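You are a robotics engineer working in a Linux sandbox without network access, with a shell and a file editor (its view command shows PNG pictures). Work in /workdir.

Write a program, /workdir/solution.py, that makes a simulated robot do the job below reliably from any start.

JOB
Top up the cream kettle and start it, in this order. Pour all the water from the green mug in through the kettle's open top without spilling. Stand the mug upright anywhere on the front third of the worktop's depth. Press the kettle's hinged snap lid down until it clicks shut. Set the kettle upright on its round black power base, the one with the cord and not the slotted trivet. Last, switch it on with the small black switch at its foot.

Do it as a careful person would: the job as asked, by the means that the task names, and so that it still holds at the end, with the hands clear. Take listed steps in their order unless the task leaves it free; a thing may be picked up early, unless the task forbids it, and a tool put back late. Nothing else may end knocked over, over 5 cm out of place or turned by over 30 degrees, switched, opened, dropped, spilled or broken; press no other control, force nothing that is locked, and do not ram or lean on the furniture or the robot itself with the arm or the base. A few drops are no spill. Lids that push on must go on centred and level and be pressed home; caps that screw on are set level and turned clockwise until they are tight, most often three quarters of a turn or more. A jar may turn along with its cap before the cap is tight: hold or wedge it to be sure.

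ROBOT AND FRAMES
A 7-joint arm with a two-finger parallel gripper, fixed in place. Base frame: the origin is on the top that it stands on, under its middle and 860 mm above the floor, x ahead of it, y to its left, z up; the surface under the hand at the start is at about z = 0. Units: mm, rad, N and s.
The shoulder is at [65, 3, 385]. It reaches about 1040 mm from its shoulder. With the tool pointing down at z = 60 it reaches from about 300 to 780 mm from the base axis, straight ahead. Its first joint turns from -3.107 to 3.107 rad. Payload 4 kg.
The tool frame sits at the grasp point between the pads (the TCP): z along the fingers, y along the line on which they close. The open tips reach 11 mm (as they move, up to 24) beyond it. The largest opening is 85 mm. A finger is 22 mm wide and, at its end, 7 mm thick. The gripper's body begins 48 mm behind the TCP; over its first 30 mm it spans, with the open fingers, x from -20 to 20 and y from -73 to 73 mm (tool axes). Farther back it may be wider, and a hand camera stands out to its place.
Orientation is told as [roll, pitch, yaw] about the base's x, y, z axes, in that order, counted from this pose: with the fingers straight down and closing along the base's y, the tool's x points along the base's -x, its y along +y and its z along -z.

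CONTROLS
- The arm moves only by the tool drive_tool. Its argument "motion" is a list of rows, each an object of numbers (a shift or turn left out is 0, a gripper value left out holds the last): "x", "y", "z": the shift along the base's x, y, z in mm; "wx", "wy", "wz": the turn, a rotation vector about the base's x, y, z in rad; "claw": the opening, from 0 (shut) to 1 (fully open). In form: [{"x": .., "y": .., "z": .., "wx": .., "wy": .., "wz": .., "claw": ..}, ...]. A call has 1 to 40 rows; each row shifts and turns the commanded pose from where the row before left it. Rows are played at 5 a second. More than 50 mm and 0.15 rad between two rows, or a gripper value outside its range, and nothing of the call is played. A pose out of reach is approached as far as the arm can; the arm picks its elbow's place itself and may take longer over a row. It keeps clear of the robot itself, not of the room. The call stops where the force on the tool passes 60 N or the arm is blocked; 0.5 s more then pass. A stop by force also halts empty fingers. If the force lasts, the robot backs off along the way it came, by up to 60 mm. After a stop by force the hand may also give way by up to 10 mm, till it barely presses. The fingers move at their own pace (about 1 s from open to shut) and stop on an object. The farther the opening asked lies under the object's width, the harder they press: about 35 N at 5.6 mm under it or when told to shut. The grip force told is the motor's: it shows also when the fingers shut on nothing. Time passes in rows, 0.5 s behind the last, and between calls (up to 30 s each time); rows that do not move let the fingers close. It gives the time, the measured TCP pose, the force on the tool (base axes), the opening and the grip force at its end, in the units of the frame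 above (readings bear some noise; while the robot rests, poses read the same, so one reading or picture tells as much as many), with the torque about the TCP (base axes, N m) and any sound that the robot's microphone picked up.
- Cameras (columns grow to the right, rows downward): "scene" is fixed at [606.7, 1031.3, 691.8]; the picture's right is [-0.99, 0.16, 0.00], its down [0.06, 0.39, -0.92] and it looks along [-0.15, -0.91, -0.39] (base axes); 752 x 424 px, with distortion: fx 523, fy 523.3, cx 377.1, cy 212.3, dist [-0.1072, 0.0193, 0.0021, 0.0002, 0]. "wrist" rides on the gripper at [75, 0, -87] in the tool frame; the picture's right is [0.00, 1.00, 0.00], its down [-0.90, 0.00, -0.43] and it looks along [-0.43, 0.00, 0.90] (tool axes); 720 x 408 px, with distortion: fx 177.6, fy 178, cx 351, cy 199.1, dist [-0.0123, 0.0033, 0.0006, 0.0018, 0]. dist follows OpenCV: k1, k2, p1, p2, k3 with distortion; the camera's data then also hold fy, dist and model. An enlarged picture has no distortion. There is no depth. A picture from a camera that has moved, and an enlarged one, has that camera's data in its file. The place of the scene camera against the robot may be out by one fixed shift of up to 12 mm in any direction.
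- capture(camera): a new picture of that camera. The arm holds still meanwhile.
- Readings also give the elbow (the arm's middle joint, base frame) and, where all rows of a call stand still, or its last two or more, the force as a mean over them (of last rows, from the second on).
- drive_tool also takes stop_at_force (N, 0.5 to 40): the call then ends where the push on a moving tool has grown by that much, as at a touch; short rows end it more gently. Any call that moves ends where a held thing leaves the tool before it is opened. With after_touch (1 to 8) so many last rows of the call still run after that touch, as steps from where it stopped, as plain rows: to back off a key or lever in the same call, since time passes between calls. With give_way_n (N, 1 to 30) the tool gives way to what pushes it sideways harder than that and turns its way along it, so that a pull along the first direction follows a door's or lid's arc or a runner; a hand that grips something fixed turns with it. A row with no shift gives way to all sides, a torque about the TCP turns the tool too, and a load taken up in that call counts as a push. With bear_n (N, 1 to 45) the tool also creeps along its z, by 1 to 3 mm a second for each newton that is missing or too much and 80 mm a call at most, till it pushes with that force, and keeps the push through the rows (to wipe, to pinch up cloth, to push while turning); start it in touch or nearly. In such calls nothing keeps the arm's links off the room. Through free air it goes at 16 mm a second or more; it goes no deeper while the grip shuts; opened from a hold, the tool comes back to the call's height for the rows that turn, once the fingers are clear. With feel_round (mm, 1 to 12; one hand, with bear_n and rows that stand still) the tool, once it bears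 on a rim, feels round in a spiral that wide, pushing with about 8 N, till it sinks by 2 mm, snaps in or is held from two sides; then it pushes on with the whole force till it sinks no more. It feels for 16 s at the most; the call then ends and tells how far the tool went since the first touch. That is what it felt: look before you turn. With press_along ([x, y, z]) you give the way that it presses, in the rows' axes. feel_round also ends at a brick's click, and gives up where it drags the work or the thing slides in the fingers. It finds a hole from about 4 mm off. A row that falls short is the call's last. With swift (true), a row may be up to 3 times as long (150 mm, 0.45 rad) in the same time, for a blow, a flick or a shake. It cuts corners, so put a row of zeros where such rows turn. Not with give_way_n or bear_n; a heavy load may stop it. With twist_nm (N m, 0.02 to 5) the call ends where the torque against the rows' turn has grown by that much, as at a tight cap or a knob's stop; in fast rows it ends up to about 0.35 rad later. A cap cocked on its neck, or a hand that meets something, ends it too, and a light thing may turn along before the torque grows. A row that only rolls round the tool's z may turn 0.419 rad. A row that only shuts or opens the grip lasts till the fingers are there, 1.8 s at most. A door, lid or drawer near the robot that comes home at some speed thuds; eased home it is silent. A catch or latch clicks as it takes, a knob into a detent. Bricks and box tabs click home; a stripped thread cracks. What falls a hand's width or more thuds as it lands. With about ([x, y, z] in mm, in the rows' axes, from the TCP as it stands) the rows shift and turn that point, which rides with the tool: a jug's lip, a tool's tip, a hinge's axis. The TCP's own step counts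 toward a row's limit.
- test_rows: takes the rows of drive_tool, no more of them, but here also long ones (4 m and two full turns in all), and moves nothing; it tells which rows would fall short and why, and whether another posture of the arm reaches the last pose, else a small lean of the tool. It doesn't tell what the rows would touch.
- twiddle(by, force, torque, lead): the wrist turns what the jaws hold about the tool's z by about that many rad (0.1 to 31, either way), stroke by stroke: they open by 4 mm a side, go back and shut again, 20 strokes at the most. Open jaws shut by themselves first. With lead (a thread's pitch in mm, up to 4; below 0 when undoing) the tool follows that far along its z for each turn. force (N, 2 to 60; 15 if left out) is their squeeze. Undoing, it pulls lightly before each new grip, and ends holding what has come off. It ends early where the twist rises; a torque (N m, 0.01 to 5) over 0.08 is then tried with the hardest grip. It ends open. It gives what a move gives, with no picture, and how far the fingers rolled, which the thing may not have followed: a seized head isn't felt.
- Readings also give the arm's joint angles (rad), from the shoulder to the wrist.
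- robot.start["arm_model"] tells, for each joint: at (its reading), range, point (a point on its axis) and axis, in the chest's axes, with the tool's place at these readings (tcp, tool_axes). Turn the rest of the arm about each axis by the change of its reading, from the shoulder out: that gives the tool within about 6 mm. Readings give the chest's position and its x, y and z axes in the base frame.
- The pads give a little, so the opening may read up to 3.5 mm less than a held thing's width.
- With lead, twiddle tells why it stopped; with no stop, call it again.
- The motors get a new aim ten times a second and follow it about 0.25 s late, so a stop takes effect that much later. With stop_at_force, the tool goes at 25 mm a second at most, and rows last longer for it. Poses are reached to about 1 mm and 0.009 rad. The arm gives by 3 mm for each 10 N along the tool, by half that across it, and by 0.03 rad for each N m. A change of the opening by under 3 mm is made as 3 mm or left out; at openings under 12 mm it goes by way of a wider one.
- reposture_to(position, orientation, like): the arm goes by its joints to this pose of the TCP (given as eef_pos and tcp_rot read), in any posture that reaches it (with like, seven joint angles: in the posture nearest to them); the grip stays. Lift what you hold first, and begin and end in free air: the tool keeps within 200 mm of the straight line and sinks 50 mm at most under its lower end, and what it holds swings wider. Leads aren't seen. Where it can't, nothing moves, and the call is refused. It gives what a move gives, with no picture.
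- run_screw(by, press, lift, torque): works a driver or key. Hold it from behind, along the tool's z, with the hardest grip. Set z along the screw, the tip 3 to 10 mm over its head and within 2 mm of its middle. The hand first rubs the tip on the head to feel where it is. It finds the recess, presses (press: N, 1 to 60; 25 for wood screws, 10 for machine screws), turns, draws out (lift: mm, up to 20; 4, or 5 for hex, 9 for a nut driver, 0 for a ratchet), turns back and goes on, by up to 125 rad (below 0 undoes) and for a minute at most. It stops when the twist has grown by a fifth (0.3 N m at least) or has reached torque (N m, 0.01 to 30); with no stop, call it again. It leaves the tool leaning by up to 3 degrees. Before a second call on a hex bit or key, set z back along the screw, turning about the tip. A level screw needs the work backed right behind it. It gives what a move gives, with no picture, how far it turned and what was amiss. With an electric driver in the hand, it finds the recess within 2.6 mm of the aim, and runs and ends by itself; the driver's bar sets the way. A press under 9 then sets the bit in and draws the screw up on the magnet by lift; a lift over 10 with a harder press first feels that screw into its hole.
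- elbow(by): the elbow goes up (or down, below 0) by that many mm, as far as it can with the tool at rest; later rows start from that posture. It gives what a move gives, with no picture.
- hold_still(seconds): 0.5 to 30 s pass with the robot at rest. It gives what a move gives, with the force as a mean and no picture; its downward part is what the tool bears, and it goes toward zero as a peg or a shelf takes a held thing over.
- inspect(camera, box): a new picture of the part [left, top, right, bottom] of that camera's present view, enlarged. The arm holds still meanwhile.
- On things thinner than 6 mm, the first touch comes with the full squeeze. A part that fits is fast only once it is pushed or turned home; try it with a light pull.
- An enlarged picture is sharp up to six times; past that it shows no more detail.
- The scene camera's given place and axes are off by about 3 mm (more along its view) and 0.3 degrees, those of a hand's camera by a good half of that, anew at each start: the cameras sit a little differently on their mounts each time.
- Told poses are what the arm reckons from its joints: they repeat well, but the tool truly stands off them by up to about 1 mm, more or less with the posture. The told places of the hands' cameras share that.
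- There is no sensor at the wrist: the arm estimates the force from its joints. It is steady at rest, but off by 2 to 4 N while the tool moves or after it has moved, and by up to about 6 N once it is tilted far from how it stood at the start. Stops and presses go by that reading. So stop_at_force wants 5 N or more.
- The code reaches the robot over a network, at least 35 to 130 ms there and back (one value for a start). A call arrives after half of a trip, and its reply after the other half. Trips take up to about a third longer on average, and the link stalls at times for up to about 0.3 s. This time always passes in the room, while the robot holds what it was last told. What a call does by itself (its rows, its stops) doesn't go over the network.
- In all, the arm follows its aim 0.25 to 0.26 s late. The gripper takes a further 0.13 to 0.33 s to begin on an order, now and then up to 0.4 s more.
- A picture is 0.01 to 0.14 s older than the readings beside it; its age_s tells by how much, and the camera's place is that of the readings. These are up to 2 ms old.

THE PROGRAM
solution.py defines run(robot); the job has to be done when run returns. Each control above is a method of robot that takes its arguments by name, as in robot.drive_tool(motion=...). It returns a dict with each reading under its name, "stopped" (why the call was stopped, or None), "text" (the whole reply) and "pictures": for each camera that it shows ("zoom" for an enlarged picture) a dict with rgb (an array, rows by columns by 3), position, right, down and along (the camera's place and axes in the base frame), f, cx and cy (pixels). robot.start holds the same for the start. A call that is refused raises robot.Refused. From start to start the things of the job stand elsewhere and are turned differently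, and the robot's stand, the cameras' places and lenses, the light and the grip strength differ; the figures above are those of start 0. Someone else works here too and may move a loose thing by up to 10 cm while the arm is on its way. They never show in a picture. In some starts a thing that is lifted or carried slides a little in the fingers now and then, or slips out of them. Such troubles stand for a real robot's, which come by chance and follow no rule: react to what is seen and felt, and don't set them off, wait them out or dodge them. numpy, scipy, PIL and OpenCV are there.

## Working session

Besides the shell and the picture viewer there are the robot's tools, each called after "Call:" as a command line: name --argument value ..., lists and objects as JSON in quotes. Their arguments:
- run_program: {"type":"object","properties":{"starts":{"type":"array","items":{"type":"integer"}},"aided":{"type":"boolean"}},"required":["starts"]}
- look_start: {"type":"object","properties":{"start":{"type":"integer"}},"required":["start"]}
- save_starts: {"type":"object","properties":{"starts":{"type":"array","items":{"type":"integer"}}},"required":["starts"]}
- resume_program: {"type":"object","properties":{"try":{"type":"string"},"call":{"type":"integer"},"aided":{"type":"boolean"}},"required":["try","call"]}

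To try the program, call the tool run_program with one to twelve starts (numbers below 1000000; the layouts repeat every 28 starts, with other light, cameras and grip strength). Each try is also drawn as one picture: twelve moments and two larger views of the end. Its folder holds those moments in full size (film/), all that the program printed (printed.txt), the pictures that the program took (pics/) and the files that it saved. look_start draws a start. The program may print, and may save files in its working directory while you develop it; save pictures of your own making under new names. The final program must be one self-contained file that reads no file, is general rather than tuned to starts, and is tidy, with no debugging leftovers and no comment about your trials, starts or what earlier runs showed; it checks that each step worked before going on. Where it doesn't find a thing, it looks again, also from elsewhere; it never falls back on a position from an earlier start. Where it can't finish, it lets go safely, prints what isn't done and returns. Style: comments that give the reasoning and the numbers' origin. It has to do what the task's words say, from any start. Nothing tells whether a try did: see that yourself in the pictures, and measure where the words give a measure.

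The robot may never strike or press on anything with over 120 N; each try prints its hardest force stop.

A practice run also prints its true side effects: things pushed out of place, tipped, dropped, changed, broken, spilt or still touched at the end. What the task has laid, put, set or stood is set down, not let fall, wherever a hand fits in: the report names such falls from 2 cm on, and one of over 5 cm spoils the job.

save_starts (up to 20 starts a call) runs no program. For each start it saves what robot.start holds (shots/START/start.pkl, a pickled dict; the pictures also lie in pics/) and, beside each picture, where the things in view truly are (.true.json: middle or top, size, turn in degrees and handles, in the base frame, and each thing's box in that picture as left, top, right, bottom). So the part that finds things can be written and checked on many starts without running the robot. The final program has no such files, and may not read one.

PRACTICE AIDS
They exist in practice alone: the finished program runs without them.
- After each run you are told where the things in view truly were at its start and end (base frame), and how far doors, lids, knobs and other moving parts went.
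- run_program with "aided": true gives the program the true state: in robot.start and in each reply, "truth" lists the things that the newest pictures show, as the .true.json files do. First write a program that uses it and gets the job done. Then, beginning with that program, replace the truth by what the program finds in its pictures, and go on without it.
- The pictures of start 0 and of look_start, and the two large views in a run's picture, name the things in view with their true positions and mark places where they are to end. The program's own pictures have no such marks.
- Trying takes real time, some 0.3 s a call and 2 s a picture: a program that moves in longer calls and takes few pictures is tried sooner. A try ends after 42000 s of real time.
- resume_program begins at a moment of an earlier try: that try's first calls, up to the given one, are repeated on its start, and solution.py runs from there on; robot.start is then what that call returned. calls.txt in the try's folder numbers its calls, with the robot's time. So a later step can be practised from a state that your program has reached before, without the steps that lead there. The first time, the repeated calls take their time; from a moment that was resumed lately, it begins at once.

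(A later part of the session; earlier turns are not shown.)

```bash
cd /workdir && cat src/h_job.py
```

```text
# ---------------------------------------------------------------- the job

TRIES = 6  # for each step
BLUR = (5.0, 4 * DEG)  # the mug's pose in the hand is measured no better than this
SLID = (12.0, 10 * DEG)  # a thing that moves more than this in the fingers is gripped anew
MOVED = (10.0, 10 * DEG)  # a thing that is farther than this from its place needs a new plan
# The weaker the fingers' squeeze (N), the more aslant the kettle's 1.7 N m wedge its handle.
SQUEEZES, WEDGES = [18, 22, 34, 42], np.array([34, 28, 15, 8]) * DEG
LEAN = 11 * DEG  # of the hand; the handle rolls between the pads, so the kettle leans half as much


def differ(a, b, limits):
    return any(np.linalg.norm(gap) > limit for gap, limit in zip(gap_between(a, b), limits))


class Job:
    def __init__(self, robot):
        self.hand, self.world = Hand(robot), World()
        self.arm, self.eyes = self.hand.arm, Eyes(robot, self.hand)
        self.held = None  # the name of what is in the hand
        self.grip = self.hold = None  # the tool's pose in that thing's frame: as taken, and now
        self.wedge = None  # the angle of the kettle's handle between the pads, while it is lifted
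        self.strength = SQUEEZES[0]  # the fingers' squeeze, as felt on the last thing
        self.trail = None  # the path by which the hand came near to a thing
        self.setbacks = 0  # in the present step

    # ------------------------------------------------------------ looking

    def look(self, *needed):
        """Measures the hold and the things named anew, and notes if another thing has moved."""
        world, eyes, lifted = self.world, self.eyes, {}
        eyes.look()
        if self.held:
            thing = eyes.in_hand(self.held, world.but(**{self.held: self.in_air()}))
            if thing is None:
                raise Trouble(f"the {self.held} is not seen in the hand")
            hold, lifted = inverse(thing) @ self.hand.tool, {self.held: thing}
            if self.held == "kettle" or differ(hold, self.hold, BLUR):
                self.hold = hold
        for name in ("mug", "kettle", "base"):
            if name in needed:
                found, world.lid = eyes.find(name, world)
                if found is None:
                    raise Trouble(f"the {name} is not seen standing anywhere")
                setattr(world, name, found)
            elif name != self.held and getattr(world, name) is not None:
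                setattr(world, name, eyes.watch(name, world.but(**lifted)))

    def view(self, points, steep):
        """With each setback, the place to look from is picked more freely."""
        self.go(self.plan(view_ways(points, steep, 0.15 + 0.3 * self.setbacks), "look"), FULL_OPENING)

    def survey(self, *needed):
        """From above the front third, finds the worktop's corner and the things named."""
        world, eyes = self.world, self.eyes
        if world.room is None:
            eyes.look()
            world.room = eyes.room(None)
        if world.room is None:
            # Turning about the upright is safe wherever the hand is.
            self.hand.move(about(place_of(self.hand.tool), 50 * DEG * UP) @ self.hand.tool)
            raise Trouble("the worktop's corner is not seen")
        self.view(carried(world.room, choices([-600, -400, -200, 0], [-DEPTH / 3, 0], [0, 150]).T), 0.6)
        eyes.look()
        closer = eyes.room(world.room)
        world.room = world.room if closer is None else closer
        self.look(*needed)

    def find_base(self):
        """From above the back of the worktop, then from right above the base."""
        world = self.world
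        self.view(carried(world.room, choices([-550, -300, -50], [-700, -400], [0]).T), 0.6)
        self.look("base")
        aslant = self.eyes.pictures[0]
        self.view(ring(190, 0, 12, place_of(world.base)), 3)
        self.look("base")
        world.tall = self.eyes.tall(world, [aslant, self.eyes.pictures[0]])

    # ------------------------------------------------------------ moving

    def plan(self, ways, what, from_here=False):
        plan = best_way(self.arm, self.world, ways, self.hand.q if from_here else None, self.hand.q)
        if plan is None:
            raise Trouble(f"there is no clear way to {what}")
        return plan

    def go(self, plan, opening):
        self.hand.travel(self.world, plan.posture, plan.paths[0][0])
        if abs(self.hand.width - opening) > 3:
            self.hand.open_to(opening)

    def come_to(self, name, plan, opening):
        """To the start of a plan. Gives its paths, mended for where the thing is now seen."""
        planned = getattr(self.world, name)
        self.go(plan, opening)
        self.look(name)
        seen = getattr(self.world, name)
        if differ(planned, seen, MOVED):
            raise Trouble(f"the {name} has been moved")
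        return [seen @ inverse(planned) @ path for path in plan.paths]

    def retreat(self):
        """Back along the trail, from the point of it where the hand is."""
        trail, self.trail = self.trail, None
        if trail is not None:
            shift, turn = (np.linalg.norm(v, axis=-1) for v in gap_between(trail, self.hand.tool))
            self.hand.move(trail[max(np.argmin(shift + 200 * turn) - 1, 0)::-1], 100)

    def in_air(self):
        """The pose of what is held."""
        if self.wedge is not None:
            # What the bar prises open beyond the hand's roll, the kettle tips forward by.
            wedge = wedge_at(self.hand.width)
            self.hold = about(place_of(self.hold), (wedge - self.wedge) * EY) @ self.hold
            self.wedge = wedge
        return self.hand.tool @ inverse(self.hold)

    def grasp(self, name, paths):
        hand = self.hand
        self.trail = np.concatenate(paths[:2])
        hand.move(paths[0])
        hand.move(paths[1], stop_at_force=12)
        hand.open_to(0)
        if abs(hand.width - GRIP_WIDTH[name]) > 6:
            hand.open_to(OPENING[name])
            raise Trouble(f"the fingers did not close on the {name}")
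        self.grip = self.hold = inverse(getattr(self.world, name)) @ hand.tool
        self.held, self.trail, self.strength = name, None, hand.squeeze

    def carry(self, place, yaw, *pace):
        """The held thing to an upright pose."""
        self.in_air()
        self.hand.move(upright(place, yaw) @ self.hold, *pace)

    def check_hold(self):
        if self.hand.width < GRIP_WIDTH[self.held] - 8:
            raise Trouble(f"the {self.held} has slipped out")
        self.look()
        if self.held == "mug" and differ(self.grip, self.hold, SLID):
            raise Trouble("the mug has slid in the fingers")

    def set_down(self, z):
        """Straight down till what is below takes the weight. At 8 mm a second the stop's lag
        of a quarter second adds 2 mm, which the arm's give turns into some 10 N."""
        thing = self.in_air()
        goal = upright(place_of(thing), yaw_of(thing))
        if thing[2, 3] > z + 14:
            self.hand.move(at_height(goal, z + 14) @ self.hold, 25, stop_at_force=9)
        if self.hand.glide(at_height(goal, z - 20) @ self.hold, 8, stop_at_force=7):
            raise Trouble(f"the {self.held} met nothing to stand on")

    def let_go(self, z):
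        """The kettle's handle may have slid or tipped in the fingers, so they first go back
        to their place on it; else the inner one could hook its bend."""
        name, hand, thing = self.held, self.hand, self.in_air()
        thing = at_height(upright(place_of(thing), yaw_of(thing)), z)
        setattr(self.world, name, thing)
        hand.open_to(min(max(OPENING[name], hand.width + 14), FULL_OPENING))
        if self.wedge is not None:
            hand.glide(thing @ self.grip, 25, 0.3)
            hand.open_to(OPENING[name])
        self.held = self.wedge = None
        self.trail = chain(backed(hand.tool, STAND_OFF), hand.tool, steps=6)[0]
        hand.move(self.trail[0], stop_at_force=10)
        self.trail = None

    def put_down(self, here):
        """On the front third. What has to be lifted first may settle anew in the fingers, so
        the rest of the way is planned again after that."""
        name = self.held
        for _ in range(2):
            grip = self.hold if self.wedge is None else self.grip
            lift, *paths = self.plan(down_ways(self.world, name, self.in_air(), grip, self.hold, here),
                                     f"put the {name} down", True).paths
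            rise = lift[-1, 2, 3] - self.hand.tool[2, 3]
            self.hand.move(lift, 60, 0.4)
            if rise < HOVER:
                break
            self.look()
        self.hand.move(paths[0], 100, 0.4)
        with suppress(Trouble):  # what is not seen has to feel its way down from here
            self.look()
            thing = self.in_air()
            if thing[2, 3] > 2 * HOVER:
                self.carry(place_of(at_height(thing, HOVER)), yaw_of(thing), 100, 0.4)
                self.look()
        self.set_down(0)
        self.let_go(0)

    def shift(self, name, goal, plan):
        paths = self.come_to(name, plan, OPENING[name])
        self.grasp(name, paths)
        if name == "mug":
            self.hand.move(raised(self.hand.tool, HOVER), 40)
            self.check_hold()
            self.hand.move(paths[2], 80)
            self.set_down(0)
        else:
            # With its handle raised a little, the kettle rides on the far edge of its foot
            # and can't be pulled over.
            self.hand.move(raised(np.concatenate([self.hand.tool[None], paths[2]]), 6), 50, 0.3)
            self.hand.move(paths[2][-1], 15)
        self.let_go(0)
        self.look(name)

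    def make_ready(self, name, ways_in, limit):
        """Gives a plan for a step. Where none costs less than the limit, first stands the thing
        where one is better; the limit eases with each place weighed and each shift made."""
        world, arm = self.world, self.arm
        for limit in (limit, limit + 0.7, np.inf):
            best, better = best_way(arm, world, ways_in(world), near=self.hand.q, patience=8), None
            for rank, goal in enumerate(goals(world, name)):
                if best and best.cost < limit + 0.08 * rank:
                    break
                shift = best_way(arm, world, shift_ways(world, name, goal), near=self.hand.q, patience=3)
                then = world.but(**{name: goal})
                step = shift and best_way(arm, then, ways_in(then), patience=6)
                if step and not (best and best.cost < step.cost + 0.3):
                    best, better = step, (goal, shift)
            if better:
                self.shift(name, *better)
            elif best:
                return best
        raise Trouble(f"there is no clear way to take the {name}")

    def press(self, paths, forces):
        """Presses with growing force till a click comes. The arm gives by up to 5 mm for each
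        10 N, so it aims that much deeper; the last push is a plain one, of some 50 N."""
        hand = self.hand
        self.trail = np.concatenate(paths[:2])
        hand.move(self.trail, 80)
        for force in forces + [None]:
            hand.glide(raised(paths[2], -25), 8, **({"stop_at_force": force} if force else {}))
            hand.glide(paths[1], 40)  # this only unloads the arm, where no stop has done so
            hand.move(paths[1], 40)
            if hand.clicks:
                break
        self.retreat()

    def free_hand(self):
        """Draws back from where it went wrong, and puts down what is held."""
        self.retreat()
        if self.held and self.hand.width < GRIP_WIDTH[self.held] - 8:
            self.held = self.wedge = None
            self.hand.move(raised(backed(self.hand.tool, STAND_OFF), 20), 50)
        if self.held:
            with suppress(Trouble):
                self.look()
            if self.held == "kettle" and self.over_base(self.in_air()):
                self.set_down(BASE_SEAT)
                self.let_go(BASE_SEAT)
            else:
                self.put_down(here=True)

    def give_up(self):
        """If no free place is in reach, what is held is lowered till it rests, right where it is."""
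        try:
            self.free_hand()
        except Trouble:
            if self.held:
                self.hand.glide(at_height(self.hand.tool, 0), 12, stop_at_force=WEIGHT[self.held] + 3)
                self.let_go(max(self.in_air()[2, 3], 0))

    # ------------------------------------------------------------ the steps

    def pour(self):
        world, hand = self.world, self.hand
        if world.lid < LID_OPEN / 2:
            raise Trouble("the lid is not open")
        plan = self.make_ready("mug", lambda w: pour_ways(w, w.mug), 1.9)
        paths = self.come_to("mug", plan, FULL_OPENING)
        self.grasp("mug", paths)
        hand.move(paths[2][0], 40)
        hand.move(paths[2][1:], 120)
        self.check_hold()
        for _ in range(TRIES):
            kettle, hold = world.kettle, self.hold
            over, tilt = self.plan(pour_ways(world, self.in_air(), hold), "pour", True).paths
            hand.move(over, 120, 0.4)
            self.check_hold()
            if not (differ(kettle, world.kettle, MOVED) or differ(hold, self.hold, (8, 8 * DEG))):
                break
        else:
            raise Trouble("the kettle does not stay in its place")
        # No water comes up to 45 degrees, so there is time for a last look.
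        self.trail, wet = tilt, 3 + np.searchsorted(POUR_TILT, 45 * DEG)
        hand.move(tilt[:wet], 100, 20 * DEG)
        self.check_hold()
        if differ(kettle, world.kettle, MOVED):
            raise Trouble("the kettle has been moved")
        hand.move(tilt[wet:], 100, 20 * DEG)
        hand.wait(2.5)
        self.look()
        if tilt_of(self.in_air()) < 102 * DEG:
            raise Trouble("the mug was not tipped far enough to be empty")

    def stand_mug(self):
        self.retreat()
        if self.held:
            self.look()
            self.put_down(here=False)
        self.look("mug")
        if abs(place_of(inverse(self.world.room) @ self.world.mug)[1] + DEPTH / 6) > DEPTH / 6 - MUG_RADIUS:
            for goal in goals(self.world, "mug"):
                plan = best_way(self.arm, self.world, shift_ways(self.world, "mug", goal), patience=3)
                if plan:
                    self.shift("mug", goal, plan)
                    return self.stand_mug()
            raise Trouble("the mug can't be brought to the front third")

    def shut_lid(self):
        world, hand = self.world, self.hand
        if world.lid > LID_OPEN / 2 and not hand.clicks:
            paths = self.come_to("kettle", self.plan(lid_ways(world), "push the lid over"), 0)
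            self.trail = np.concatenate(paths[:2])
            hand.move(self.trail, 80)
            hand.move(paths[2], stop_at_force=10)
            self.trail = None
            hand.move(raised(backed(hand.tool, 40), 20))
            self.look("kettle")
            if world.lid > LID_OPEN / 2:
                raise Trouble("the lid did not fall")
        if not hand.clicks:
            self.press(self.come_to("kettle", self.plan(lid_ways(world), "press the lid"), 0), [18, 38])
        if not hand.clicks:
            raise Trouble("the lid did not click")
        world.lid = 0

    def clear_base(self):
        """A cord that lies across the base would keep the kettle off its seat."""
        hand = self.hand
        self.find_base()
        cord = self.eyes.cord(self.world)
        if cord is not None:
            plan = self.plan(cord_ways(self.world, cord), "take the cord off the base")
            self.go(plan, OPENING["cord"])
            self.trail = plan.paths[0]
            hand.move(self.trail, 25, stop_at_force=8)
            hand.open_to(0)
            if hand.width > GRIP_WIDTH["cord"] / 2:
                hand.glide(plan.paths[1], 25, stop_at_force=8)
            hand.open_to(CORD_FREE)
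            self.trail = None
            hand.move(backed(hand.tool, STAND_OFF), 60)
            self.find_base()
            if self.eyes.cord(self.world) is not None:
                raise Trouble("the cord still lies across the base")

    def seat_kettle(self):
        world, hand = self.world, self.hand
        if world.base is None or np.linalg.norm(place_of(world.kettle) - place_of(world.base)) > 150:
            self.clear_base()
        elif self.over_base(world.kettle):
            return
        yaw_costs = base_yaw_costs(self.arm, world)
        wedge = np.interp(self.strength, SQUEEZES, WEDGES)
        holds = wedged(WRENCH_GRIPS, wedge)
        plan = self.make_ready("kettle", lambda w: kettle_ways(w, yaw_costs, w.kettle, WRENCH_GRIPS, holds, LEAN), 1.1)
        paths = self.come_to("kettle", plan, OPENING["kettle"])
        self.grasp("kettle", paths)
        # The handle comes up first; then the roll lifts the far edge of the foot.
        self.hold, self.wedge = wedged(self.grip, wedge), wedge
        hand.move(np.array([raised(hand.tool, 12), raised(world.kettle, 18) @ leaning(self.hold, LEAN)]), 20, 0.3)
        hand.move(paths[2], 80)
        # The kettle settles in the fingers as it travels, so over the base it is planned anew.
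        for lean in (LEAN / 2, 0):
            self.check_hold()
            ways = kettle_ways(world, yaw_costs, self.in_air(), self.grip[None], self.hold[None], lean, True)
            over, down = self.plan(ways, "reach the base", True).paths[:2]
            hand.move(over, 100, 0.35)
        hand.move(down, 50, 0.2)
        self.check_hold()
        self.carry(place_of(world.base) + (BASE_SEAT + HOVER) * UP, yaw_of(self.in_air()), 50, 0.2)
        self.set_down(BASE_SEAT)
        self.let_go(BASE_SEAT)
        self.look("kettle")
        if not self.over_base(world.kettle):
            raise Trouble("the kettle does not sit on its base")

    def over_base(self, kettle):
        """Kettle and base are each measured to about 5 mm."""
        base = self.world.base
        return base is not None and np.hypot(*place_of(inverse(base) @ kettle)[:2]) < 12

    def switch_on(self):
        world, hand = self.world, self.hand
        if not hand.clicks:
            self.press(self.come_to("kettle", self.plan(switch_ways(world), "press the switch"), 0), [12, 25, 38])
        if not hand.clicks:
            raise Trouble("the switch did not click")


def run(robot):
    job = Job(robot)
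    steps = [("pour the water", job.pour, ("mug", "kettle")), ("stand the mug", job.stand_mug, ("mug",)),
             ("shut the lid", job.shut_lid, ("kettle",)),
             ("set the kettle on its base", job.seat_kettle, ("kettle",)),
             ("switch it on", job.switch_on, ("kettle",))]
    for done, (what, step, things) in enumerate(steps):
        job.hand.clicks = 0
        for job.setbacks in range(TRIES):
            try:
                if job.setbacks or not done:
                    job.free_hand()
                    job.survey(*things)
                step()
                break
            except (Trouble, robot.Refused) as trouble:
                print(f"Trying to {what}: {trouble}.")
        else:
            with suppress(Trouble, robot.Refused):
                job.give_up()
            print("Not done:", "; ".join(what for what, _, _ in steps[done:]))
            return
    print("Done.")
```

```bash
cd /workdir && cat src/c_arm.py src/e_hand.py
```

```text
# ---------------------------------------------------------------- the arm and its plans

# The weights (N) of upper arm, forearm and hand in an arm of this build, how many joints bear
# each, and what the motors hold (N mm) by this reckoning. Beyond that the arm sinks.
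LINK_WEIGHTS, BORNE_BY = [23.0, 16.0, 21.0], np.array([3, 5, 7, 7])
STRENGTH = np.array([36.0] * 4 + [8.3] * 3) * 1000


class Arm:
    """Kinematics from the arm's own model, for stacks of joint angles."""

    def __init__(self, start):
        model = start["arm_model"]
        chest = pose(start["chest position"], np.array(start["chest axes"]).T)
        self.at, self.limits = np.array(model["at"]), np.array(model["range"])
        self.points = carried(chest, np.array(model["point"]))
        self.axes = unit(np.array(model["axis"]) @ chest[:3, :3].T)
        x, _, z = np.array(model["tool_axes"])
        self.tool = chest @ aimed(model["tcp"], z, x)
        self.shoulder = self.points[1]
        elbow, wrist = self.points[3], self.points[5]
        self.reach = np.linalg.norm(elbow - self.shoulder) + np.linalg.norm(wrist - elbow)
        self.wrist = carried(inverse(self.tool), wrist[None])

    def forward(self, q):
        """The tool's pose, and a point on each joint's axis with that axis."""
        turns = turned(times(q - self.at, self.axes))
        r, shift, points, axes = np.eye(3), np.zeros(q.shape[:-1] + (3,)), [], []
        for i in range(7):
            points.append(r @ self.points[i] + shift)
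            r = r @ turns[..., i, :, :]
            axes.append(r @ self.axes[i])
            shift = points[-1] - r @ self.points[i]
        return pose(shift, r) @ self.tool, np.stack(points, -2), np.stack(axes, -2)

    def solve(self, q, goal, rounds):
        """Steps of least joint motion toward a pose, which is how the arm itself moves.
        Gives the angles and whether they reach the pose."""
        for i in range(rounds + 1):
            tool, points, axes = self.forward(q)
            shift, turn = gap_between(tool, goal)
            miss = np.concatenate([shift / 1000, turn], -1)
            if i == rounds:
                return q, np.abs(miss).max(-1) < 0.002
            j = np.concatenate([np.cross(axes, place_of(tool)[..., None, :] - points) / 1000,
                                axes], -1)
            gram = np.swapaxes(j, -1, -2) @ j + 1e-5 * np.eye(6)
            step = (j @ np.linalg.solve(gram, miss[..., None]))[..., 0]
            step /= np.maximum(1, np.abs(step).max(-1, keepdims=True) / 0.5)
            q = np.clip(q + step, *self.limits.T)

    def postures(self, goals):
        """One posture for each goal, from a random elbow-up guess."""
        wrist = carried(goals, self.wrist)[:, 0] - self.shoulder
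        swing = RANDOM.uniform(-1.45, 1.45, len(goals))
        q = np.array([0, 0.6, 0, 1.4, 0, 0.8, 0]) + RANDOM.uniform(-1, 1, (len(goals), 7)) * [
            0, 0.3, 0, 0.3, 2.0, 1.0, 2.6]
        q[:, 1] += 0.35 * swing ** 2
        q[:, 0], q[:, 2] = bearing(wrist) + 0.7 * swing, 1.2 * swing
        q, reached = self.solve(q, goals, 20)
        return q, reached & (q[:, 1] > -0.3)  # not those that reach over the back

    def spare_angle(self, q):
        return np.minimum(q - self.limits[:, 0], self.limits[:, 1] - q).min(-1)

    def in_reach(self, tools):
        """A quick test by the wrist's distance; the folded elbow leaves it 245 mm out."""
        d = np.linalg.norm(carried(tools, self.wrist)[..., 0, :] - self.shoulder, axis=-1)
        return (d < self.reach - 8) & (d > 255)

    def strain(self, q, weight, centre):
        """The largest share of its strength that a motor needs for the arm and a load."""
        tool, points, axes = self.forward(q)
        shoulder, elbow, wrist = (points[..., i, :] for i in (1, 3, 5))
        lumps = (shoulder + 0.57 * (elbow - shoulder), elbow + 0.6 * (wrist - elbow),
                 wrist + 146 * tool[..., :3, 2], centre)
        torque = sum(times(w, np.arange(7) < joints) * np.cross(lump[..., None, :] - points, axes)[..., 2]
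                     for lump, w, joints in zip(lumps, LINK_WEIGHTS + [weight], BORNE_BY))
        return (np.abs(torque) / STRENGTH).max(-1)

    def clearance(self, q, world):
        """How near the links come to the room, and the hand to the links."""
        tool, points, _ = self.forward(q)
        shoulder, elbow, wrist = (points[..., i, None, :] for i in (1, 3, 5))
        upper = shoulder + times(np.linspace(0, 1, 6), elbow - shoulder)
        fore = elbow + times(np.linspace(0.2, 1, 5), wrist - elbow)
        # The links are 90 mm thick; the housings of their joints stand out sideways.
        radii = np.array([55, 58, 65, 70, 62, 55, 50, 52, 60])
        room = (world.distance(np.concatenate([upper[..., 2:, :], fore], -2)) - radii).min(-1)
        column = self.shoulder - times([0, 80, 160, 240], UP)
        own = np.concatenate([upper[..., 1:4, :], np.broadcast_to(column, q.shape[:-1] + (4, 3))], -2)
        hand = carried(tool, np.array([[0, 0, 0], [0, 0, -70], [40, 0, -125], [0, 0, -220.0]]))
        apart = np.linalg.norm(hand[..., None, :] - own[..., None, :, :], axis=-1).min((-1, -2))
        return np.minimum(room, apart - 130)


# A stretch of a plan: paths of the tool (ways, poses, 4, 4), the fingers' opening, the
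# clearance that it needs, what the hand may touch, and what it carries as (its balls, its
# pose in the tool's frame for each way, what it may touch), and how much that weighs.
Leg = namedtuple("Leg", "path opening margin touch load weight", defaults=(15.0, (), None, 0.0))
Plan = namedtuple("Plan", "index paths posture cost")

ARM_MARGIN = 12.0
JOINT_MARGIN = 0.16  # nearer to a joint's end the arm leaves the path of least motion


def spare_room(arm, world, legs, strict=1.0):
    """For each way, the least clearance that hand and load have beyond each leg's margin.
    The legs' ends come first, since most ways fail there."""
    spare = np.where(np.all([arm.in_reach(leg.path).all(1) for leg in legs], 0), np.inf, -1)
    for part, leg in product((np.s_[-1:], np.s_[:-1]), legs[::-1]):
        live = spare > 0
        path = leg.path[live, part]
        if not path.size:
            continue
        room = least_gap(lambda p: world.distance(p, leg.touch), path, hand_balls(leg.opening))
        if leg.load:
            parts, held, touch = leg.load
            path = path @ np.broadcast_to(held, (len(live), 4, 4))[live, None]
            room = np.minimum(room, least_gap(lambda p: world.distance(p, touch), path, parts))
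        spare[live] = np.minimum(spare[live], room.min(-1) - strict * leg.margin)
    return spare


def arm_cost(arm, world, legs, ways, q, strict):
    """Follows these ways of the legs from the postures q. The cost grows as joints near their
    ends or their strength, as links near the room, and where joints must race; it is endless
    where a way can't be gone."""
    path = np.concatenate([leg.path for leg in legs], 1)[ways]
    cost = np.full(len(q), np.inf)
    live, angles = np.arange(len(q)), q[:, None]
    for i in range(path.shape[1]):
        q, fine = arm.solve(angles[:, -1], path[live, i], 3)
        fine &= (arm.spare_angle(q) > strict * JOINT_MARGIN) & (np.abs(q - angles[:, -1]).max(1) < 0.7)
        live, angles = live[fine], np.concatenate([angles, q[:, None]], 1)[fine]
        if not len(live):
            return cost
    joints = arm.spare_angle(angles).min(1)
    race = np.abs(np.diff(angles, axis=1)).max((1, 2))
    angles = angles[:, 1:]
    room = arm.clearance(angles, world).min(1)
    weight = np.concatenate([np.full(leg.path.shape[1], leg.weight) for leg in legs])
    loads = np.concatenate([leg.path @ leg.load[1][..., None, :, :] if leg.load else leg.path
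                            for leg in legs], 1)
    strain = arm.strain(angles, weight, place_of(loads[ways[live]] @ pose(60 * UP)))
    # A straight wrist whose hinge lies in the arm's plane is locked: to tip the tool a little
    # the whole elbow has to swing, and under a load that can overtax the shoulder.
    lock = np.maximum(0.7 - np.hypot(np.sin(angles[..., 5]), np.cos(angles[..., 4])), 0)
    strain, lock = strain.max(1), (lock * strain).max(1)
    cost[live] = np.where((room > ARM_MARGIN) & (strain < 1.04 - 0.04 * strict), 0, np.inf) + (
        2 * np.maximum(0.45 - joints, 0) + np.maximum(50 - room, 0) / 60 + 12 * lock ** 2
        + 2 * np.maximum(race - 0.4, 0) + np.maximum((strain - 0.88) / 0.11, 0) ** 2)
    return cost


def best_way(arm, world, ways, posture=None, near=None, patience=16):
    """The cheapest way that hand and arm can go, or None. `ways` are their costs and a
    function that gives the legs of some of them. The way begins in the given posture, or
    else in the one that suits it best, with a small preference for those near to `near`."""
    cost, legs_of = ways
    order = np.argsort(cost + RANDOM.uniform(0, 0.05, len(cost)))[:np.isfinite(cost).sum()]
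    # Once the arm is on a way, half the margins will do, since things have been measured anew.
    best, strict, roomy = (None, 1, 10) if posture is None else (None, 0.5, 18)
    while patience and len(order) and not (best and best.cost < cost[order[0]] + 0.2):
        pool, total = order[:0], np.zeros(0)
        while len(order) and len(pool) < 24:
            batch, order = order[:60], order[60:]
            room = spare_room(arm, world, legs_of(batch), strict)
            pool = np.r_[pool, batch[room > 0]]
            total = np.r_[total, (cost[batch] + np.maximum(1 - room / roomy, 0) ** 2 * roomy / 25)[room > 0]]
        if not len(pool):
            break
        patience -= 1
        legs = legs_of(pool)
        if posture is None:
            tried = np.repeat(np.arange(len(pool)), max(8, 200 // len(pool)))
            q, fine = arm.postures(legs[0].path[tried, 0])
        else:
            tried = np.arange(len(pool))
            q, fine = arm.solve(np.tile(posture, (len(pool), 1)), legs[0].path[:, 0], 6)
        tried, q = tried[fine], q[fine]
        total = total[tried] + arm_cost(arm, world, legs, tried, q, strict)
        if near is not None:
            total += 0.02 * np.abs(q - near).sum(1)
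        if total.min(initial=np.inf) < (best.cost if best else np.inf):
            i = np.argmin(total)
            best = Plan(pool[tried[i]], [leg.path[tried[i]] for leg in legs], q[i], total[i])
    return best


def find_route(arm, world, start, goal, opening):
    """Postures from start to goal with straight, clear joint moves between them. The stops
    to choose from are retreats from both ends, postures with the hand in the free air ahead,
    and random ones between those. A move is only checked once the shortest route wants it."""
    hand, ends = hand_balls(opening), np.array([start, goal])

    def room(q):
        return np.minimum(arm.clearance(q, world), least_gap(world.distance, arm.forward(q)[0], hand))

    def clear(a, b):
        q = np.linspace(a, b, 2 + int(np.abs(a - b).sum() / 0.04))
        # 30 mm to spare, but near the route's ends, which may be closer to things.
        need = (end_room[:, None] - 4 + 40 * np.abs(q - ends[:, None]).max(-1)).min(0)
        return (room(q) > np.minimum(need, 30)).all()

    end_room = room(ends)
    if clear(start, goal):
        return ends
    end, up, back = choices([0, 1], [0, 70, 150, 260, 380], [0, 60, 120])
    retreats = ends[end.astype(int)]
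    retreats = arm.solve(retreats, raised(backed(arm.forward(retreats)[0], back), up), 8)[0]
    retreats = retreats[room(retreats) > end_room[end.astype(int)]]
    # With the upper arm upright, the first and third joints can unwind against each other.
    shoulders = [(start[0] + by, 0, start[2] + by) for by in (-0.9, 0, 0.9)]
    ahead = np.array([[*shoulder, 1.45, q[4], np.clip(q[5], -1.4, 1.4), q[6]]
                      for shoulder in shoulders + [(0, 0, 0), (-0.5, 0.3, 0), (0.5, 0.3, 0)]
                      for q in (start, ends.mean(0), goal)])
    for spread in (0.2, 0.4, 0.7, 1.0):
        a, b = (group[RANDOM.integers(0, len(group), 400)]
                for group in (np.vstack([ends, retreats]), np.vstack([ends, ahead])))
        stops = a + RANDOM.uniform(0, 1, (400, 1)) * (b - a)
        stops += RANDOM.normal(size=stops.shape) * RANDOM.uniform(0, spread, (400, 1))
        stops = np.vstack([ahead, stops])
        fine = (arm.spare_angle(stops) > JOINT_MARGIN) & (room(stops) > 42)
        stops = np.vstack([ends, retreats, stops[fine][:80]])
        length = np.linalg.norm((stops[:, None] - stops) * [1, 1, 0.7, 0.8, 0.5, 0.6, 0.3], axis=-1)
        length = length ** 1.3 + 0.25
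        passed = set()
        for _ in range(400):
            total, before = dijkstra(length, indices=0, return_predecessors=True)
            if np.isinf(total[1]):
                break
            route = [1]
            while route[0]:
                route.insert(0, before[route[0]])
            for i, j in zip(route, route[1:]):
                if (i, j) not in passed and not clear(stops[i], stops[j]):
                    length[i, j] = length[j, i] = np.inf
                    length[[i, j]] += 0.04  # so that the search turns from stops that lead nowhere
                    break
                passed.add((i, j))
            else:
                return stops[route]
    raise Trouble("there is no clear route for the arm")
# ---------------------------------------------------------------- the robot's controls

FINGERS_DOWN = np.diag([-1.0, 1, -1])  # the tool's axes at roll, pitch and yaw 0
ROW_TIME, MOST_ROWS = 0.2, 40


class Hand:
    """Moves in terms of poses, and keeps the latest readings."""

    def __init__(self, robot):
        self.robot, self.arm, self.clicks = robot, Arm(robot.start), 0
        self.note(robot.start)

    def note(self, reply):
        turn = Rotation.from_euler("xyz", reply["tcp_rot"]).as_matrix()
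        self.tool = pose(reply["eef_pos"], turn @ FINGERS_DOWN)
        self.q, self.width = np.array(reply["joint angles"]), reply["grip_width"]
        self.squeeze, self.stopped = reply["finger_force"], reply.get("stopped")
        self.clicks += str(reply.get("heard")).count("click")

    def wait(self, seconds=0.5):
        self.note(self.robot.hold_still(seconds=seconds))

    def open_to(self, width):
        self.note(self.robot.drive_tool(motion=[{"claw": width / FULL_OPENING}]))

    def glide(self, path, speed=150.0, swing=0.5, **options):
        """Along the poses, at no more than these mm and rad a second, easing in and out.
        Rows count from the measured pose, which makes up for the arm's sag under a load.
        Tells whether the end was reached."""
        path = np.concatenate([self.tool[None], np.reshape(path, (-1, 4, 4))])
        shift, turn = (np.linalg.norm(v, axis=-1) for v in gap_between(path[:-1], path[1:]))
        due = np.r_[0, np.cumsum(np.maximum(shift / speed, turn / swing) / ROW_TIME + 1e-6)]
        calls = int(np.ceil(due[-1] / (MOST_ROWS - 3)))
        count = int(np.ceil(due[-1] / calls)) + 2
        ease = np.minimum(3, np.minimum(np.arange(count) + 1, count - np.arange(count)))
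        for call in range(calls):
            at = np.interp((call + np.r_[0, np.cumsum(ease)] / ease.sum()) * due[-1] / calls,
                           due, np.arange(len(path)))
            before = np.minimum(at.astype(int), len(path) - 2)
            poses = part_way(path[before], path[before + 1], at - before)
            rows = np.concatenate(gap_between(poses[:-1], poses[1:]), 1).tolist()
            self.note(self.robot.drive_tool(
                motion=[dict(zip(("x", "y", "z", "wx", "wy", "wz"), row)) for row in rows], **options))
            if self.stopped:
                return False
        return True

    def move(self, path, *pace, **options):
        """A glide on which nothing should be met."""
        goal = np.reshape(path, (-1, 4, 4))[-1]
        if not self.glide(path, *pace, **options):
            raise Trouble(f"a move was stopped: {self.stopped}")
        if np.linalg.norm(place_of(goal) - place_of(self.tool)) > 12:
            raise Trouble("a move fell short")

    def travel(self, world, posture, goal):
        """By the joints to a posture, in hops so short that the arm keeps to the route."""
        route = find_route(self.arm, world, self.q, posture, max(self.width, 0))
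        for a, b in zip(route, route[1:]):
            for q in np.linspace(a, b, 2 + int(np.abs(b - a).max() / 0.6))[1:]:
                tool = self.arm.forward(q)[0]
                turn = Rotation.from_matrix(tool[:3, :3] @ FINGERS_DOWN).as_euler("xyz")
                self.note(self.robot.reposture_to(
                    position=place_of(tool).tolist(), orientation=turn.tolist(), like=q.tolist()))
                if self.stopped:
                    raise Trouble(f"the arm was stopped on its way: {self.stopped}")
        if np.linalg.norm(place_of(goal) - place_of(self.tool)) > 2:
            self.move(goal)
```

```bash
cd /workdir && cat src/d_ways.py
```

```text
# ---------------------------------------------------------------- ways to do each step
# Each function gives the costs of many ways and a function that makes the legs of some.

STAND_OFF = 90.0  # the hand stops this far short of a thing and looks at it again
HOVER = 25.0  # a carried thing's last stop over the place where it is set down
OVER_LID, OVER_CLUTTER = 335.0, CLUTTER + 40  # carrying heights; the open lid's top is at 305
GRIP_WIDTH = {"mug": 2 * MUG_RADIUS, "kettle": 2 * KETTLE_HANDLE_RADIUS, "cord": 5.5}
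OPENING = {"mug": FULL_OPENING, "kettle": 46.0, "cord": 26.0}  # some 10 mm beside a handle or cord
CORD_FREE = 18.0  # an opening that lets the cord go
WEIGHT = {"mug": 6.0, "kettle": 15.0}  # with their water, as the arm feels them
CAMERA = np.array([75, 0, -87.0])  # the wrist camera's place in the tool's frame


def slanted(turn, dip):
    """The direction with this heading that points down by this angle."""
    return times(np.cos(dip), heading(turn)) - times(np.sin(dip), UP)


def at_height(t, z):
    return raised(t, z - t[..., 2, 3])


def across(start, spot, swing, z, steps=9):
    """Paths of an upright thing at the height z to a spot, turning by swing on the way."""
    share = np.linspace(0, 1, steps)
    places = place_of(start) + times(share, (spot - place_of(start))[..., None, :])
    return at_height(upright(places, yaw_of(start) + swing[:, None] * share), z)


def swings(start, yaw, long_way):
    """The turn from a pose's yaw to another yaw, the short or the long way round."""
    swing = wrapped(yaw - yaw_of(start))
    return swing - long_way * np.sign(swing) * 2 * np.pi


def taking(grip, name):
    """The legs on which the open hand comes to a grip along its fingers."""
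    return [Leg(chain(backed(grip, STAND_OFF)), OPENING[name]),
            Leg(chain(backed(grip, STAND_OFF / 2), grip), OPENING[name], 6, (name,))]


def leaving(grip, name):
    return [Leg(chain(grip, backed(grip, STAND_OFF), steps=2), OPENING[name], 6, (name,))]


def holding(path, grip, name, margin=10.0, on=None):
    """The leg on which the hand carries a thing along a path of that thing."""
    load = (MUG_BALLS if name == "mug" else KETTLE_BALLS, inverse(grip), (name, on))
    return [Leg(path @ grip[..., None, :, :], GRIP_WIDTH[name] + 8 * (name == "kettle"), margin, (name,),
                load, 0.0 if on else WEIGHT[name])]


def view_ways(points, steep, chance):
    """Poses from which the wrist camera sees these points, the more `steep` the more from
    right above. The fingers leave it free from 20 degrees over their line to 30 under it."""
    middle = points.mean(0) * [1, 1, 0]
    toward = bearing(middle)
    short, aside, z, dip, roll = choices([0, 70, 140, 220, 300], [-100, 0, 100], [430, 510, 590],
                                         np.arange(45, 91, 15) * DEG, np.array([0, 90, -90, 180]) * DEG)
    eyes = carried(upright(middle, toward), np.column_stack([-short, aside, z]))
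    cameras = aimed(eyes, slanted(toward, dip), heading(toward) + UP) @ upright((0, 0, 0), roll)
    x, y, far = np.moveaxis(carried(inverse(cameras), points), -1, 0)
    seen = (np.abs(np.arctan2(x, far) + 5 * DEG) < 25 * DEG) & (np.abs(y) < 1.5 * far)
    cost = (3 * (1 - seen.mean(1)) + steep * np.hypot(short, aside) / z + z / 1000 + 0.05 * np.abs(roll)
            + RANDOM.uniform(0, chance, len(z)))
    return cost, lambda i: [Leg(chain(cameras[i] @ pose(-CAMERA)), FULL_OPENING, 45)]


def front_spots(world, away_from, apart):
    """Places along the middle of the front third, the better the farther from a thing."""
    x, y = choices(np.arange(-700, -160, 30), -DEPTH / 6 + np.array([-35, 0, 35]))
    spots = carried(world.room, np.column_stack([x, y, 0 * x]))
    crowded = np.maximum(apart - np.linalg.norm(spots - place_of(away_from), axis=1), 0)
    return spots, crowded / 150 + np.abs(y + DEPTH / 6) / 200


def mug_grips(turn, dip, z, short):
    """Tool poses in the mug's frame across its middle, if the mug leaves room for them."""
    grips = backed(aimed(times(z, UP), slanted(turn, dip), heading(turn) + UP), short)
    handle = least_gap(lambda p: to_line(p, MUG_HANDLE), grips, finger_balls(80)) - MUG_HANDLE_RADIUS
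    return grips[np.minimum(least_gap(to_mug, grips, PALM_BALLS), handle) > 4.5]


# To pour, the hand comes almost level with the mug's handle beyond the fingertips. It holds
# the mug at half its height, 5 mm short of its axis so that the palm clears the rim.
# Where there is no room for that, it comes more steeply and has to hold it higher.
POUR_GRIPS = np.concatenate([
    mug_grips(*choices(np.arange(-50, 51, 10) * DEG, np.array([14, 22]) * DEG, [48], [5])),
    mug_grips(*choices(np.r_[-50:51:20, 150:211:20] * DEG, np.array([36, 52]) * DEG, [64], [5]))])
TOP_GRIPS = mug_grips(*choices(np.r_[-45:46:15, 135:226:15] * DEG, np.array([55, 70, 85]) * DEG, [66], [0]))

# The lip's height over the kettle's rim at each tilt, so that the mug's wall and foot clear
# the rim by 15 mm. Water first runs back along the wall, so the lip starts past the middle.
POUR_TILT = np.array([0, 15, 30, 45, 60, 75, 90, 102, 114]) * DEG
POUR_HEIGHT = np.array([122, 118, 106, 88, 66, 44, 26, 20, 20])
POUR_AHEAD = np.array([10, 10, 12, 14, 14, 12, 7, 1, -5])


def pouring(middle, lip, toward):
    """The mug's poses as it tilts over the point of its rim at the angle `lip`."""
    middle, lip, toward = (np.asarray(v)[:, None] for v in (middle, lip, toward))
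    where = middle + times(POUR_AHEAD, heading(toward)) + times(POUR_HEIGHT, UP)
    tilt = turned(times(POUR_TILT, heading(toward + np.pi / 2)))
    return (pose(where, tilt) @ upright((0, 0, 0), toward - lip)
            @ pose(-MUG_RADIUS * heading(lip) - MUG_HEIGHT * UP))


def pour_ways(world, mug, held=None):
    """From the mug's pose to the end of the pour. The open lid often forces the mug higher.
    Water that meets a finger or the handle is thrown about, so the lip keeps from both."""
    grips = POUR_GRIPS if held is None else held[None]
    which, aside, toward, extra, shy = choices(
        range(len(grips)), np.arange(-52.5, 53, 15) * DEG, np.arange(0, 360, 10) * DEG,
        [5, 35, 65, 100, 115], [0, 8])
    which = which.astype(int)
    lip = wrapped(bearing(grips[which, :, 2]) + aside)
    swing = swings(mug, toward - lip, 0)
    cost = (extra / 110 + shy / 40 + 0.6 * (aside / (60 * DEG)) ** 4 + 0.1 * np.abs(swing)
            + np.maximum(60 - np.abs(lip) / DEG, 0) / 50 + 0.5 * (grips[which, 2, 2] < -0.5))
    middle = carried(world.kettle, times(-shy, EX) + times(KETTLE_HEIGHT + extra, UP))

    def legs(i):
        grip, pour = grips[which[i]], pouring(middle[i], lip[i], toward[i])
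        over = across(mug, place_of(pour[:, 0]), swing[i], OVER_LID)
        lift = taking(mug @ grip, "mug") + holding(
            chain(raised(mug, HOVER), over[:, 0], steps=4), grip, "mug")
        return (lift if held is None else []) + holding(over, grip, "mug") + holding(
            np.concatenate([chain(over[:, -1], pour[:, 0], steps=2), pour[:, 1:]], 1), grip, "mug", 12)

    return np.where(np.abs(lip) > 39 * DEG, cost, np.inf), legs


def down_ways(world, name, thing, grip, hold, here):
    """From a thing's pose in the air to a place on the front third, and off it. The place is
    well away from the other thing, or, with `here`, right below if that is free."""
    spots, cost = front_spots(world, world.kettle if name == "mug" else world.mug, 380)
    if here and -DEPTH / 3 + 45 < place_of(inverse(world.room) @ thing)[1] < -45:
        spots, cost = np.vstack([spots, place_of(thing)]), np.r_[cost + 1, 0]
    which, swing, z = choices(range(len(spots)), np.arange(-240, 241, 15) * DEG,
                              np.unique(np.maximum(thing[2, 3], [HOVER, OVER_CLUTTER, OVER_LID])))
    which = which.astype(int)

    def legs(i):
        over = across(thing, spots[which[i]], swing[i], z[i, None], 13)
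        down = chain(over[:, -1], at_height(over[:, -1], HOVER), steps=4)
        return (holding(chain(thing, over[:, 0], steps=3)[:, 1:], hold, name, 0, "top")
                + holding(over, hold, name, 5) + holding(down, hold, name, 5)
                + leaving(at_height(over[:, -1], 0) @ grip, name))

    return cost[which] + 0.08 * np.abs(swing) + (z - thing[2, 3]) / 200, legs


def shift_ways(world, name, goal):
    """To stand the mug or the kettle at a goal from where it can be taken for its step.
    The mug is lifted from above; the kettle is drawn over the worktop."""
    thing = getattr(world, name)
    grips, costs, z = ((TOP_GRIPS, 1 + TOP_GRIPS[:, 2, 2], HOVER) if name == "mug"
                       else (DRAW_GRIPS, DRAW_COSTS, 0))
    which, long_way = choices(range(len(grips)), [0, 1]).astype(int)
    grip, swing = grips[which], swings(thing, yaw_of(goal), long_way)

    def legs(i):
        path = across(thing, place_of(goal), swing[i], z, 13)
        return (taking(thing @ grip[i], name) + holding(path[:, 1:], grip[i], name, 5, "top")
                + leaving(goal @ grip[i], name))

    return np.where(np.abs(swing) < 230 * DEG, costs[which] + 0.2 * np.abs(swing), np.inf), legs


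def pointing(lean, toward, roll):
    """Poses of the shut hand, leaning to point toward a heading, that have the lowest part of
    the fingertips at the origin: the middle of their end, of an edge, or a corner."""
    tools = aimed((0, 0, 0), slanted(toward, np.pi / 2 - lean), heading(toward) + UP) @ upright((0, 0, 0), roll)
    corners = carried(tools, np.array([[x, y, tip_reach(0)] for x in (-10, 10) for y in (-6, 6)]))
    weight = np.exp(-corners[..., 2:] / 1.5)
    lowest = (weight * corners).sum(1) / weight.sum(1)
    lowest[:, 2] = corners[..., 2].min(1)
    return pose(-lowest) @ tools


def pressing(spot, hands, touch):
    """The legs on which the fingertips come to a spot and straight down on it."""
    on = pose(spot) @ hands
    return [Leg(chain(backed(raised(on, 20), STAND_OFF)), 0), Leg(chain(raised(on, 20)), 0, 7),
            Leg(chain(raised(on, -4)), 0, 4, (touch,))]


def lid_ways(world):
    """The fingertips sweep the open lid over by its knob; a lid that lies on its catch they
    press straight down on its knob, since a push from the side would slide the kettle."""
    lean, toward, roll = choices(np.array([6, 18, 30, 42, 54]) * DEG, np.arange(0, 360, 20) * DEG,
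                                 np.array([0, 90, -90]) * DEG)
    hands = pointing(lean, toward, roll)
    knob = carried(lid_frame(world.lid), KNOB[None])[0]
    behind, swept, knob = carried(world.kettle, knob + np.array([[42, 0, -4], [-50, 0, -4], [0, 0, 0]]))

    def legs(i):
        if world.lid < LID_OPEN / 2:
            return pressing(knob, hands[i], "lid")
        start = pose(behind) @ hands[i]
        return [Leg(chain(backed(start, STAND_OFF)), 0), Leg(chain(start), 0, 10),
                Leg(chain(pose(swept) @ hands[i]), 0, 10, ("lid",))]

    return lean ** 2 + 0.15 * np.abs(roll), legs


def switch_ways(world):
    """The hand leans in from outside, so that it clears the kettle's body and handle."""
    lean, aside, roll = choices(np.array([12, 24, 36]) * DEG, np.arange(-60, 61, 30) * DEG,
                                np.array([0, 90, -90, 180]) * DEG)
    paddle = world.kettle @ switch_frame()
    hands = pointing(lean, yaw_of(paddle) + np.pi + aside, roll)
    return (lean ** 2 + 0.1 * np.abs(aside) + 0.15 * np.abs(roll),
            lambda i: pressing(carried(paddle, PRESS_POINT[None])[0], hands[i], "switch"))


def cord_ways(world, rim):
    """To pinch a cord that runs from the base's far rim across it to the plug, 50 mm along,
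    where a finger fits under it, and to lead it round till it is 45 degrees from the plug. It
    is taut, so the pinch may get no farther from the plug. The base turns along and is drawn
    a little to that side, so the side away from the trivet is better."""
    lean, toward, flip, twist, side = choices(
        np.arange(18, 61, 6) * DEG, np.arange(0, 360, 10) * DEG, [-1, 1], [0, 0.15, 0.3, 0.4, 0.5], [-1, 1])
    middle, plug, share = place_of(world.base), world.plug(), np.linspace(0, 1, 9)
    sweep = side * ((side * (bearing(plug - middle) - bearing(rim - middle))) % (2 * np.pi) - 45 * DEG)
    turns = bearing(rim - middle) + times(sweep, share)
    cords = middle + times(BASE_RADIUS - 10 * share, heading(turns)) + times(rim[2], UP) - plug
    spots = plug + times(np.minimum(np.linalg.norm(cords, axis=-1), np.linalg.norm(rim - plug) - 50), unit(cords))
    spots[..., 2] = np.maximum(spots[..., 2], 42)
    hands = backed(aimed((0, 0, 0), slanted(toward, np.pi / 2 - lean), times(flip, plug - rim)), 12)

    def legs(i):
        path = upright(spots[i], times(twist[i] * sweep[i], share)) @ hands[i, None]
        return [Leg(chain(backed(path[:, 0], STAND_OFF), path[:, 0], steps=2), OPENING["cord"], 3, ("top",)),
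                Leg(path, GRIP_WIDTH["cord"], 3, ("top",)),
                Leg(chain(path[:, -1], backed(path[:, -1], STAND_OFF), steps=2), CORD_FREE, 2, ("top",))]

    return lean ** 2 + (np.cos(turns[:, 4] - yaw_of(world.room)) < 0), legs


def draw_grips():
    """Tool poses in the kettle's frame that pinch the top bar of its handle from above, and
    their costs. Those that lean over the lid or aside reach a handle by the wall. The knob is
    no hold, since a pull on it undoes the lid's catch."""
    dip, lean, side = choices(np.arange(55, 126, 10) * DEG, np.array([0, -18, 18, -36, 36]) * DEG, [-1, 1])
    grips = about([0, 0, 180], times(lean, EX)) @ aimed([98, 0, 184], slanted(0 * dip, dip), times(side, EX))
    lid = least_gap(lambda p: to_lid(p, 0), grips, hand_balls(OPENING["kettle"]))
    return grips[lid > 5], (1 + grips[:, 2, 2] + np.abs(lean))[lid > 5]


def wrench_grips():
    """Tool poses in the kettle's frame with one finger inside the upright bar of the handle
    and one outside it. Pads on the bar's sides would let the 1.5 kg swing down between them;
    for the same reason the fingers lie square to the handle's plane. They dip but little,
    since a steep hand would bear the bar on its very tips."""
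    side, dip = choices([-1, 1], np.array([12, 21, 30]) * DEG)
    return backed(aimed([125, 0, 124], slanted(side * 90 * DEG, dip), UP), -5)


def wedged(grips, angle):
    """Such grips, rolled so far that the pads' edges wedge the bar and bear the kettle level."""
    return grips @ upright((0, 0, 0), angle * np.sign(grips[..., 1, 2]))


def leaning(holds, angle):
    """Such holds, tipped so that the kettle leans toward the hand. It hangs from its handle
    like a door: toward the hand it soon rests on a finger's link, the other way it would
    swing right round."""
    return about(place_of(holds), times(angle * np.sign(holds[..., 1, 2]), EX)) @ holds


def wedge_at(width):
    """The wedge's angle, from how far the bar has prised the pads apart."""
    angles = np.linspace(0, 50 * DEG, 26)
    return np.interp(width, GRIP_WIDTH["kettle"] / np.cos(angles) + FINGER_WIDTH * np.tan(angles), angles)


(DRAW_GRIPS, DRAW_COSTS), WRENCH_GRIPS = draw_grips(), wrench_grips()
BASE_YAWS = np.arange(0, 360, 5) * DEG


def base_yaw_costs(arm, world):
    """How well the kettle's handle and switch are clear, and the switch can be pressed, for
    each turn of the kettle on its base."""
    costs = []
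    for yaw in BASE_YAWS:
        there = world.but(kettle=upright(place_of(world.base) + BASE_SEAT * UP, yaw), lid=0)
        room = least_gap(lambda p: there.distance(p, ("kettle",)), there.kettle, KETTLE_JUTS)
        cost, legs = switch_ways(there)
        press = spare_room(arm, there, legs(np.arange(len(cost)))) if room > 5 else np.zeros(1)
        costs.append(2 / (1 + (press > 0).sum()) + 4 / room if (press > 0).any() else np.inf)
    return np.array(costs)


def kettle_ways(world, yaw_costs, kettle, grips, holds, lean, taken=False):
    """From the kettle's pose to the base, and off its handle. `grips` are the hand's poses
    on the standing kettle, `holds` those on the hanging one. It leans till it is over the base."""
    which, yaw, long_way = choices(range(len(grips)), range(len(BASE_YAWS)), [0, 1]).astype(int)
    swing = swings(kettle, BASE_YAWS[yaw], long_way)
    dip = -np.arcsin(grips[which, 2, 2])
    cost = yaw_costs[yaw] + 0.1 * np.abs(swing) + 2 * np.maximum(dip - 21 * DEG, 0)
    # Where the base is close under the plug, the wide foot comes down in front of that.
    above = place_of(world.base) + OVER_CLUTTER * UP
    above += world.room[:3, 1] * np.clip(KETTLE_FOOT + 25 - world.distance(above, ("clutter", "kettle")), 0, 25)

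    def legs(i):
        grip, hold = grips[which[i]], holds[which[i]]
        over = across(kettle, above, swing[i], OVER_CLUTTER, 13)
        seated = upright(place_of(world.base) + BASE_SEAT * UP, BASE_YAWS[yaw[i]])
        lift = taking(kettle @ grip, "kettle") + holding(
            chain(raised(kettle, HOVER), over[:, 0], steps=2), leaning(hold, lean), "kettle", 6)
        down = holding(chain(over[:, -1], raised(seated, 2 * HOVER), steps=2)[:, 1:], hold, "kettle", 4)
        return (([] if taken else lift) + holding(over, leaning(hold, lean), "kettle", 6) + down
                + [Leg(chain(seated @ hold), OPENING["kettle"], 6, ("kettle",))]
                + leaving(seated @ grip, "kettle"))

    return np.where(np.abs(swing) < 260 * DEG, cost, np.inf), legs


def goals(world, name):
    """Where to stand a thing that can't be taken where it is, the likeliest first. The hand
    has most room for the mug from the open front, and for the kettle with its handle toward
    the arm; a handle that is by the wall may have to be turned to the back first."""
    other, best_out, yaws = ((world.kettle, 330, [-130, -90, -50]) if name == "mug"
                             else (world.mug, 600, [-150, -168, 175, -60]))
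    thing, (spots, cost) = getattr(world, name), front_spots(world, other, 330)
    cost += np.linalg.norm(spots - place_of(thing), axis=1) / 300
    cost += np.maximum(np.abs(np.linalg.norm(spots[:, :2] - [60, 0], axis=1) - best_out) - 40, 0) / 80
    which, yaw = choices(range(len(spots)), np.array(yaws) * DEG + yaw_of(world.room))
    cost = cost[which.astype(int)] + 0.15 * np.abs(swings(thing, yaw, 0))
    order = np.argsort(cost + RANDOM.uniform(0, 0.4, len(cost)))[:40]
    return upright(spots[which[order].astype(int)], yaw[order])
```

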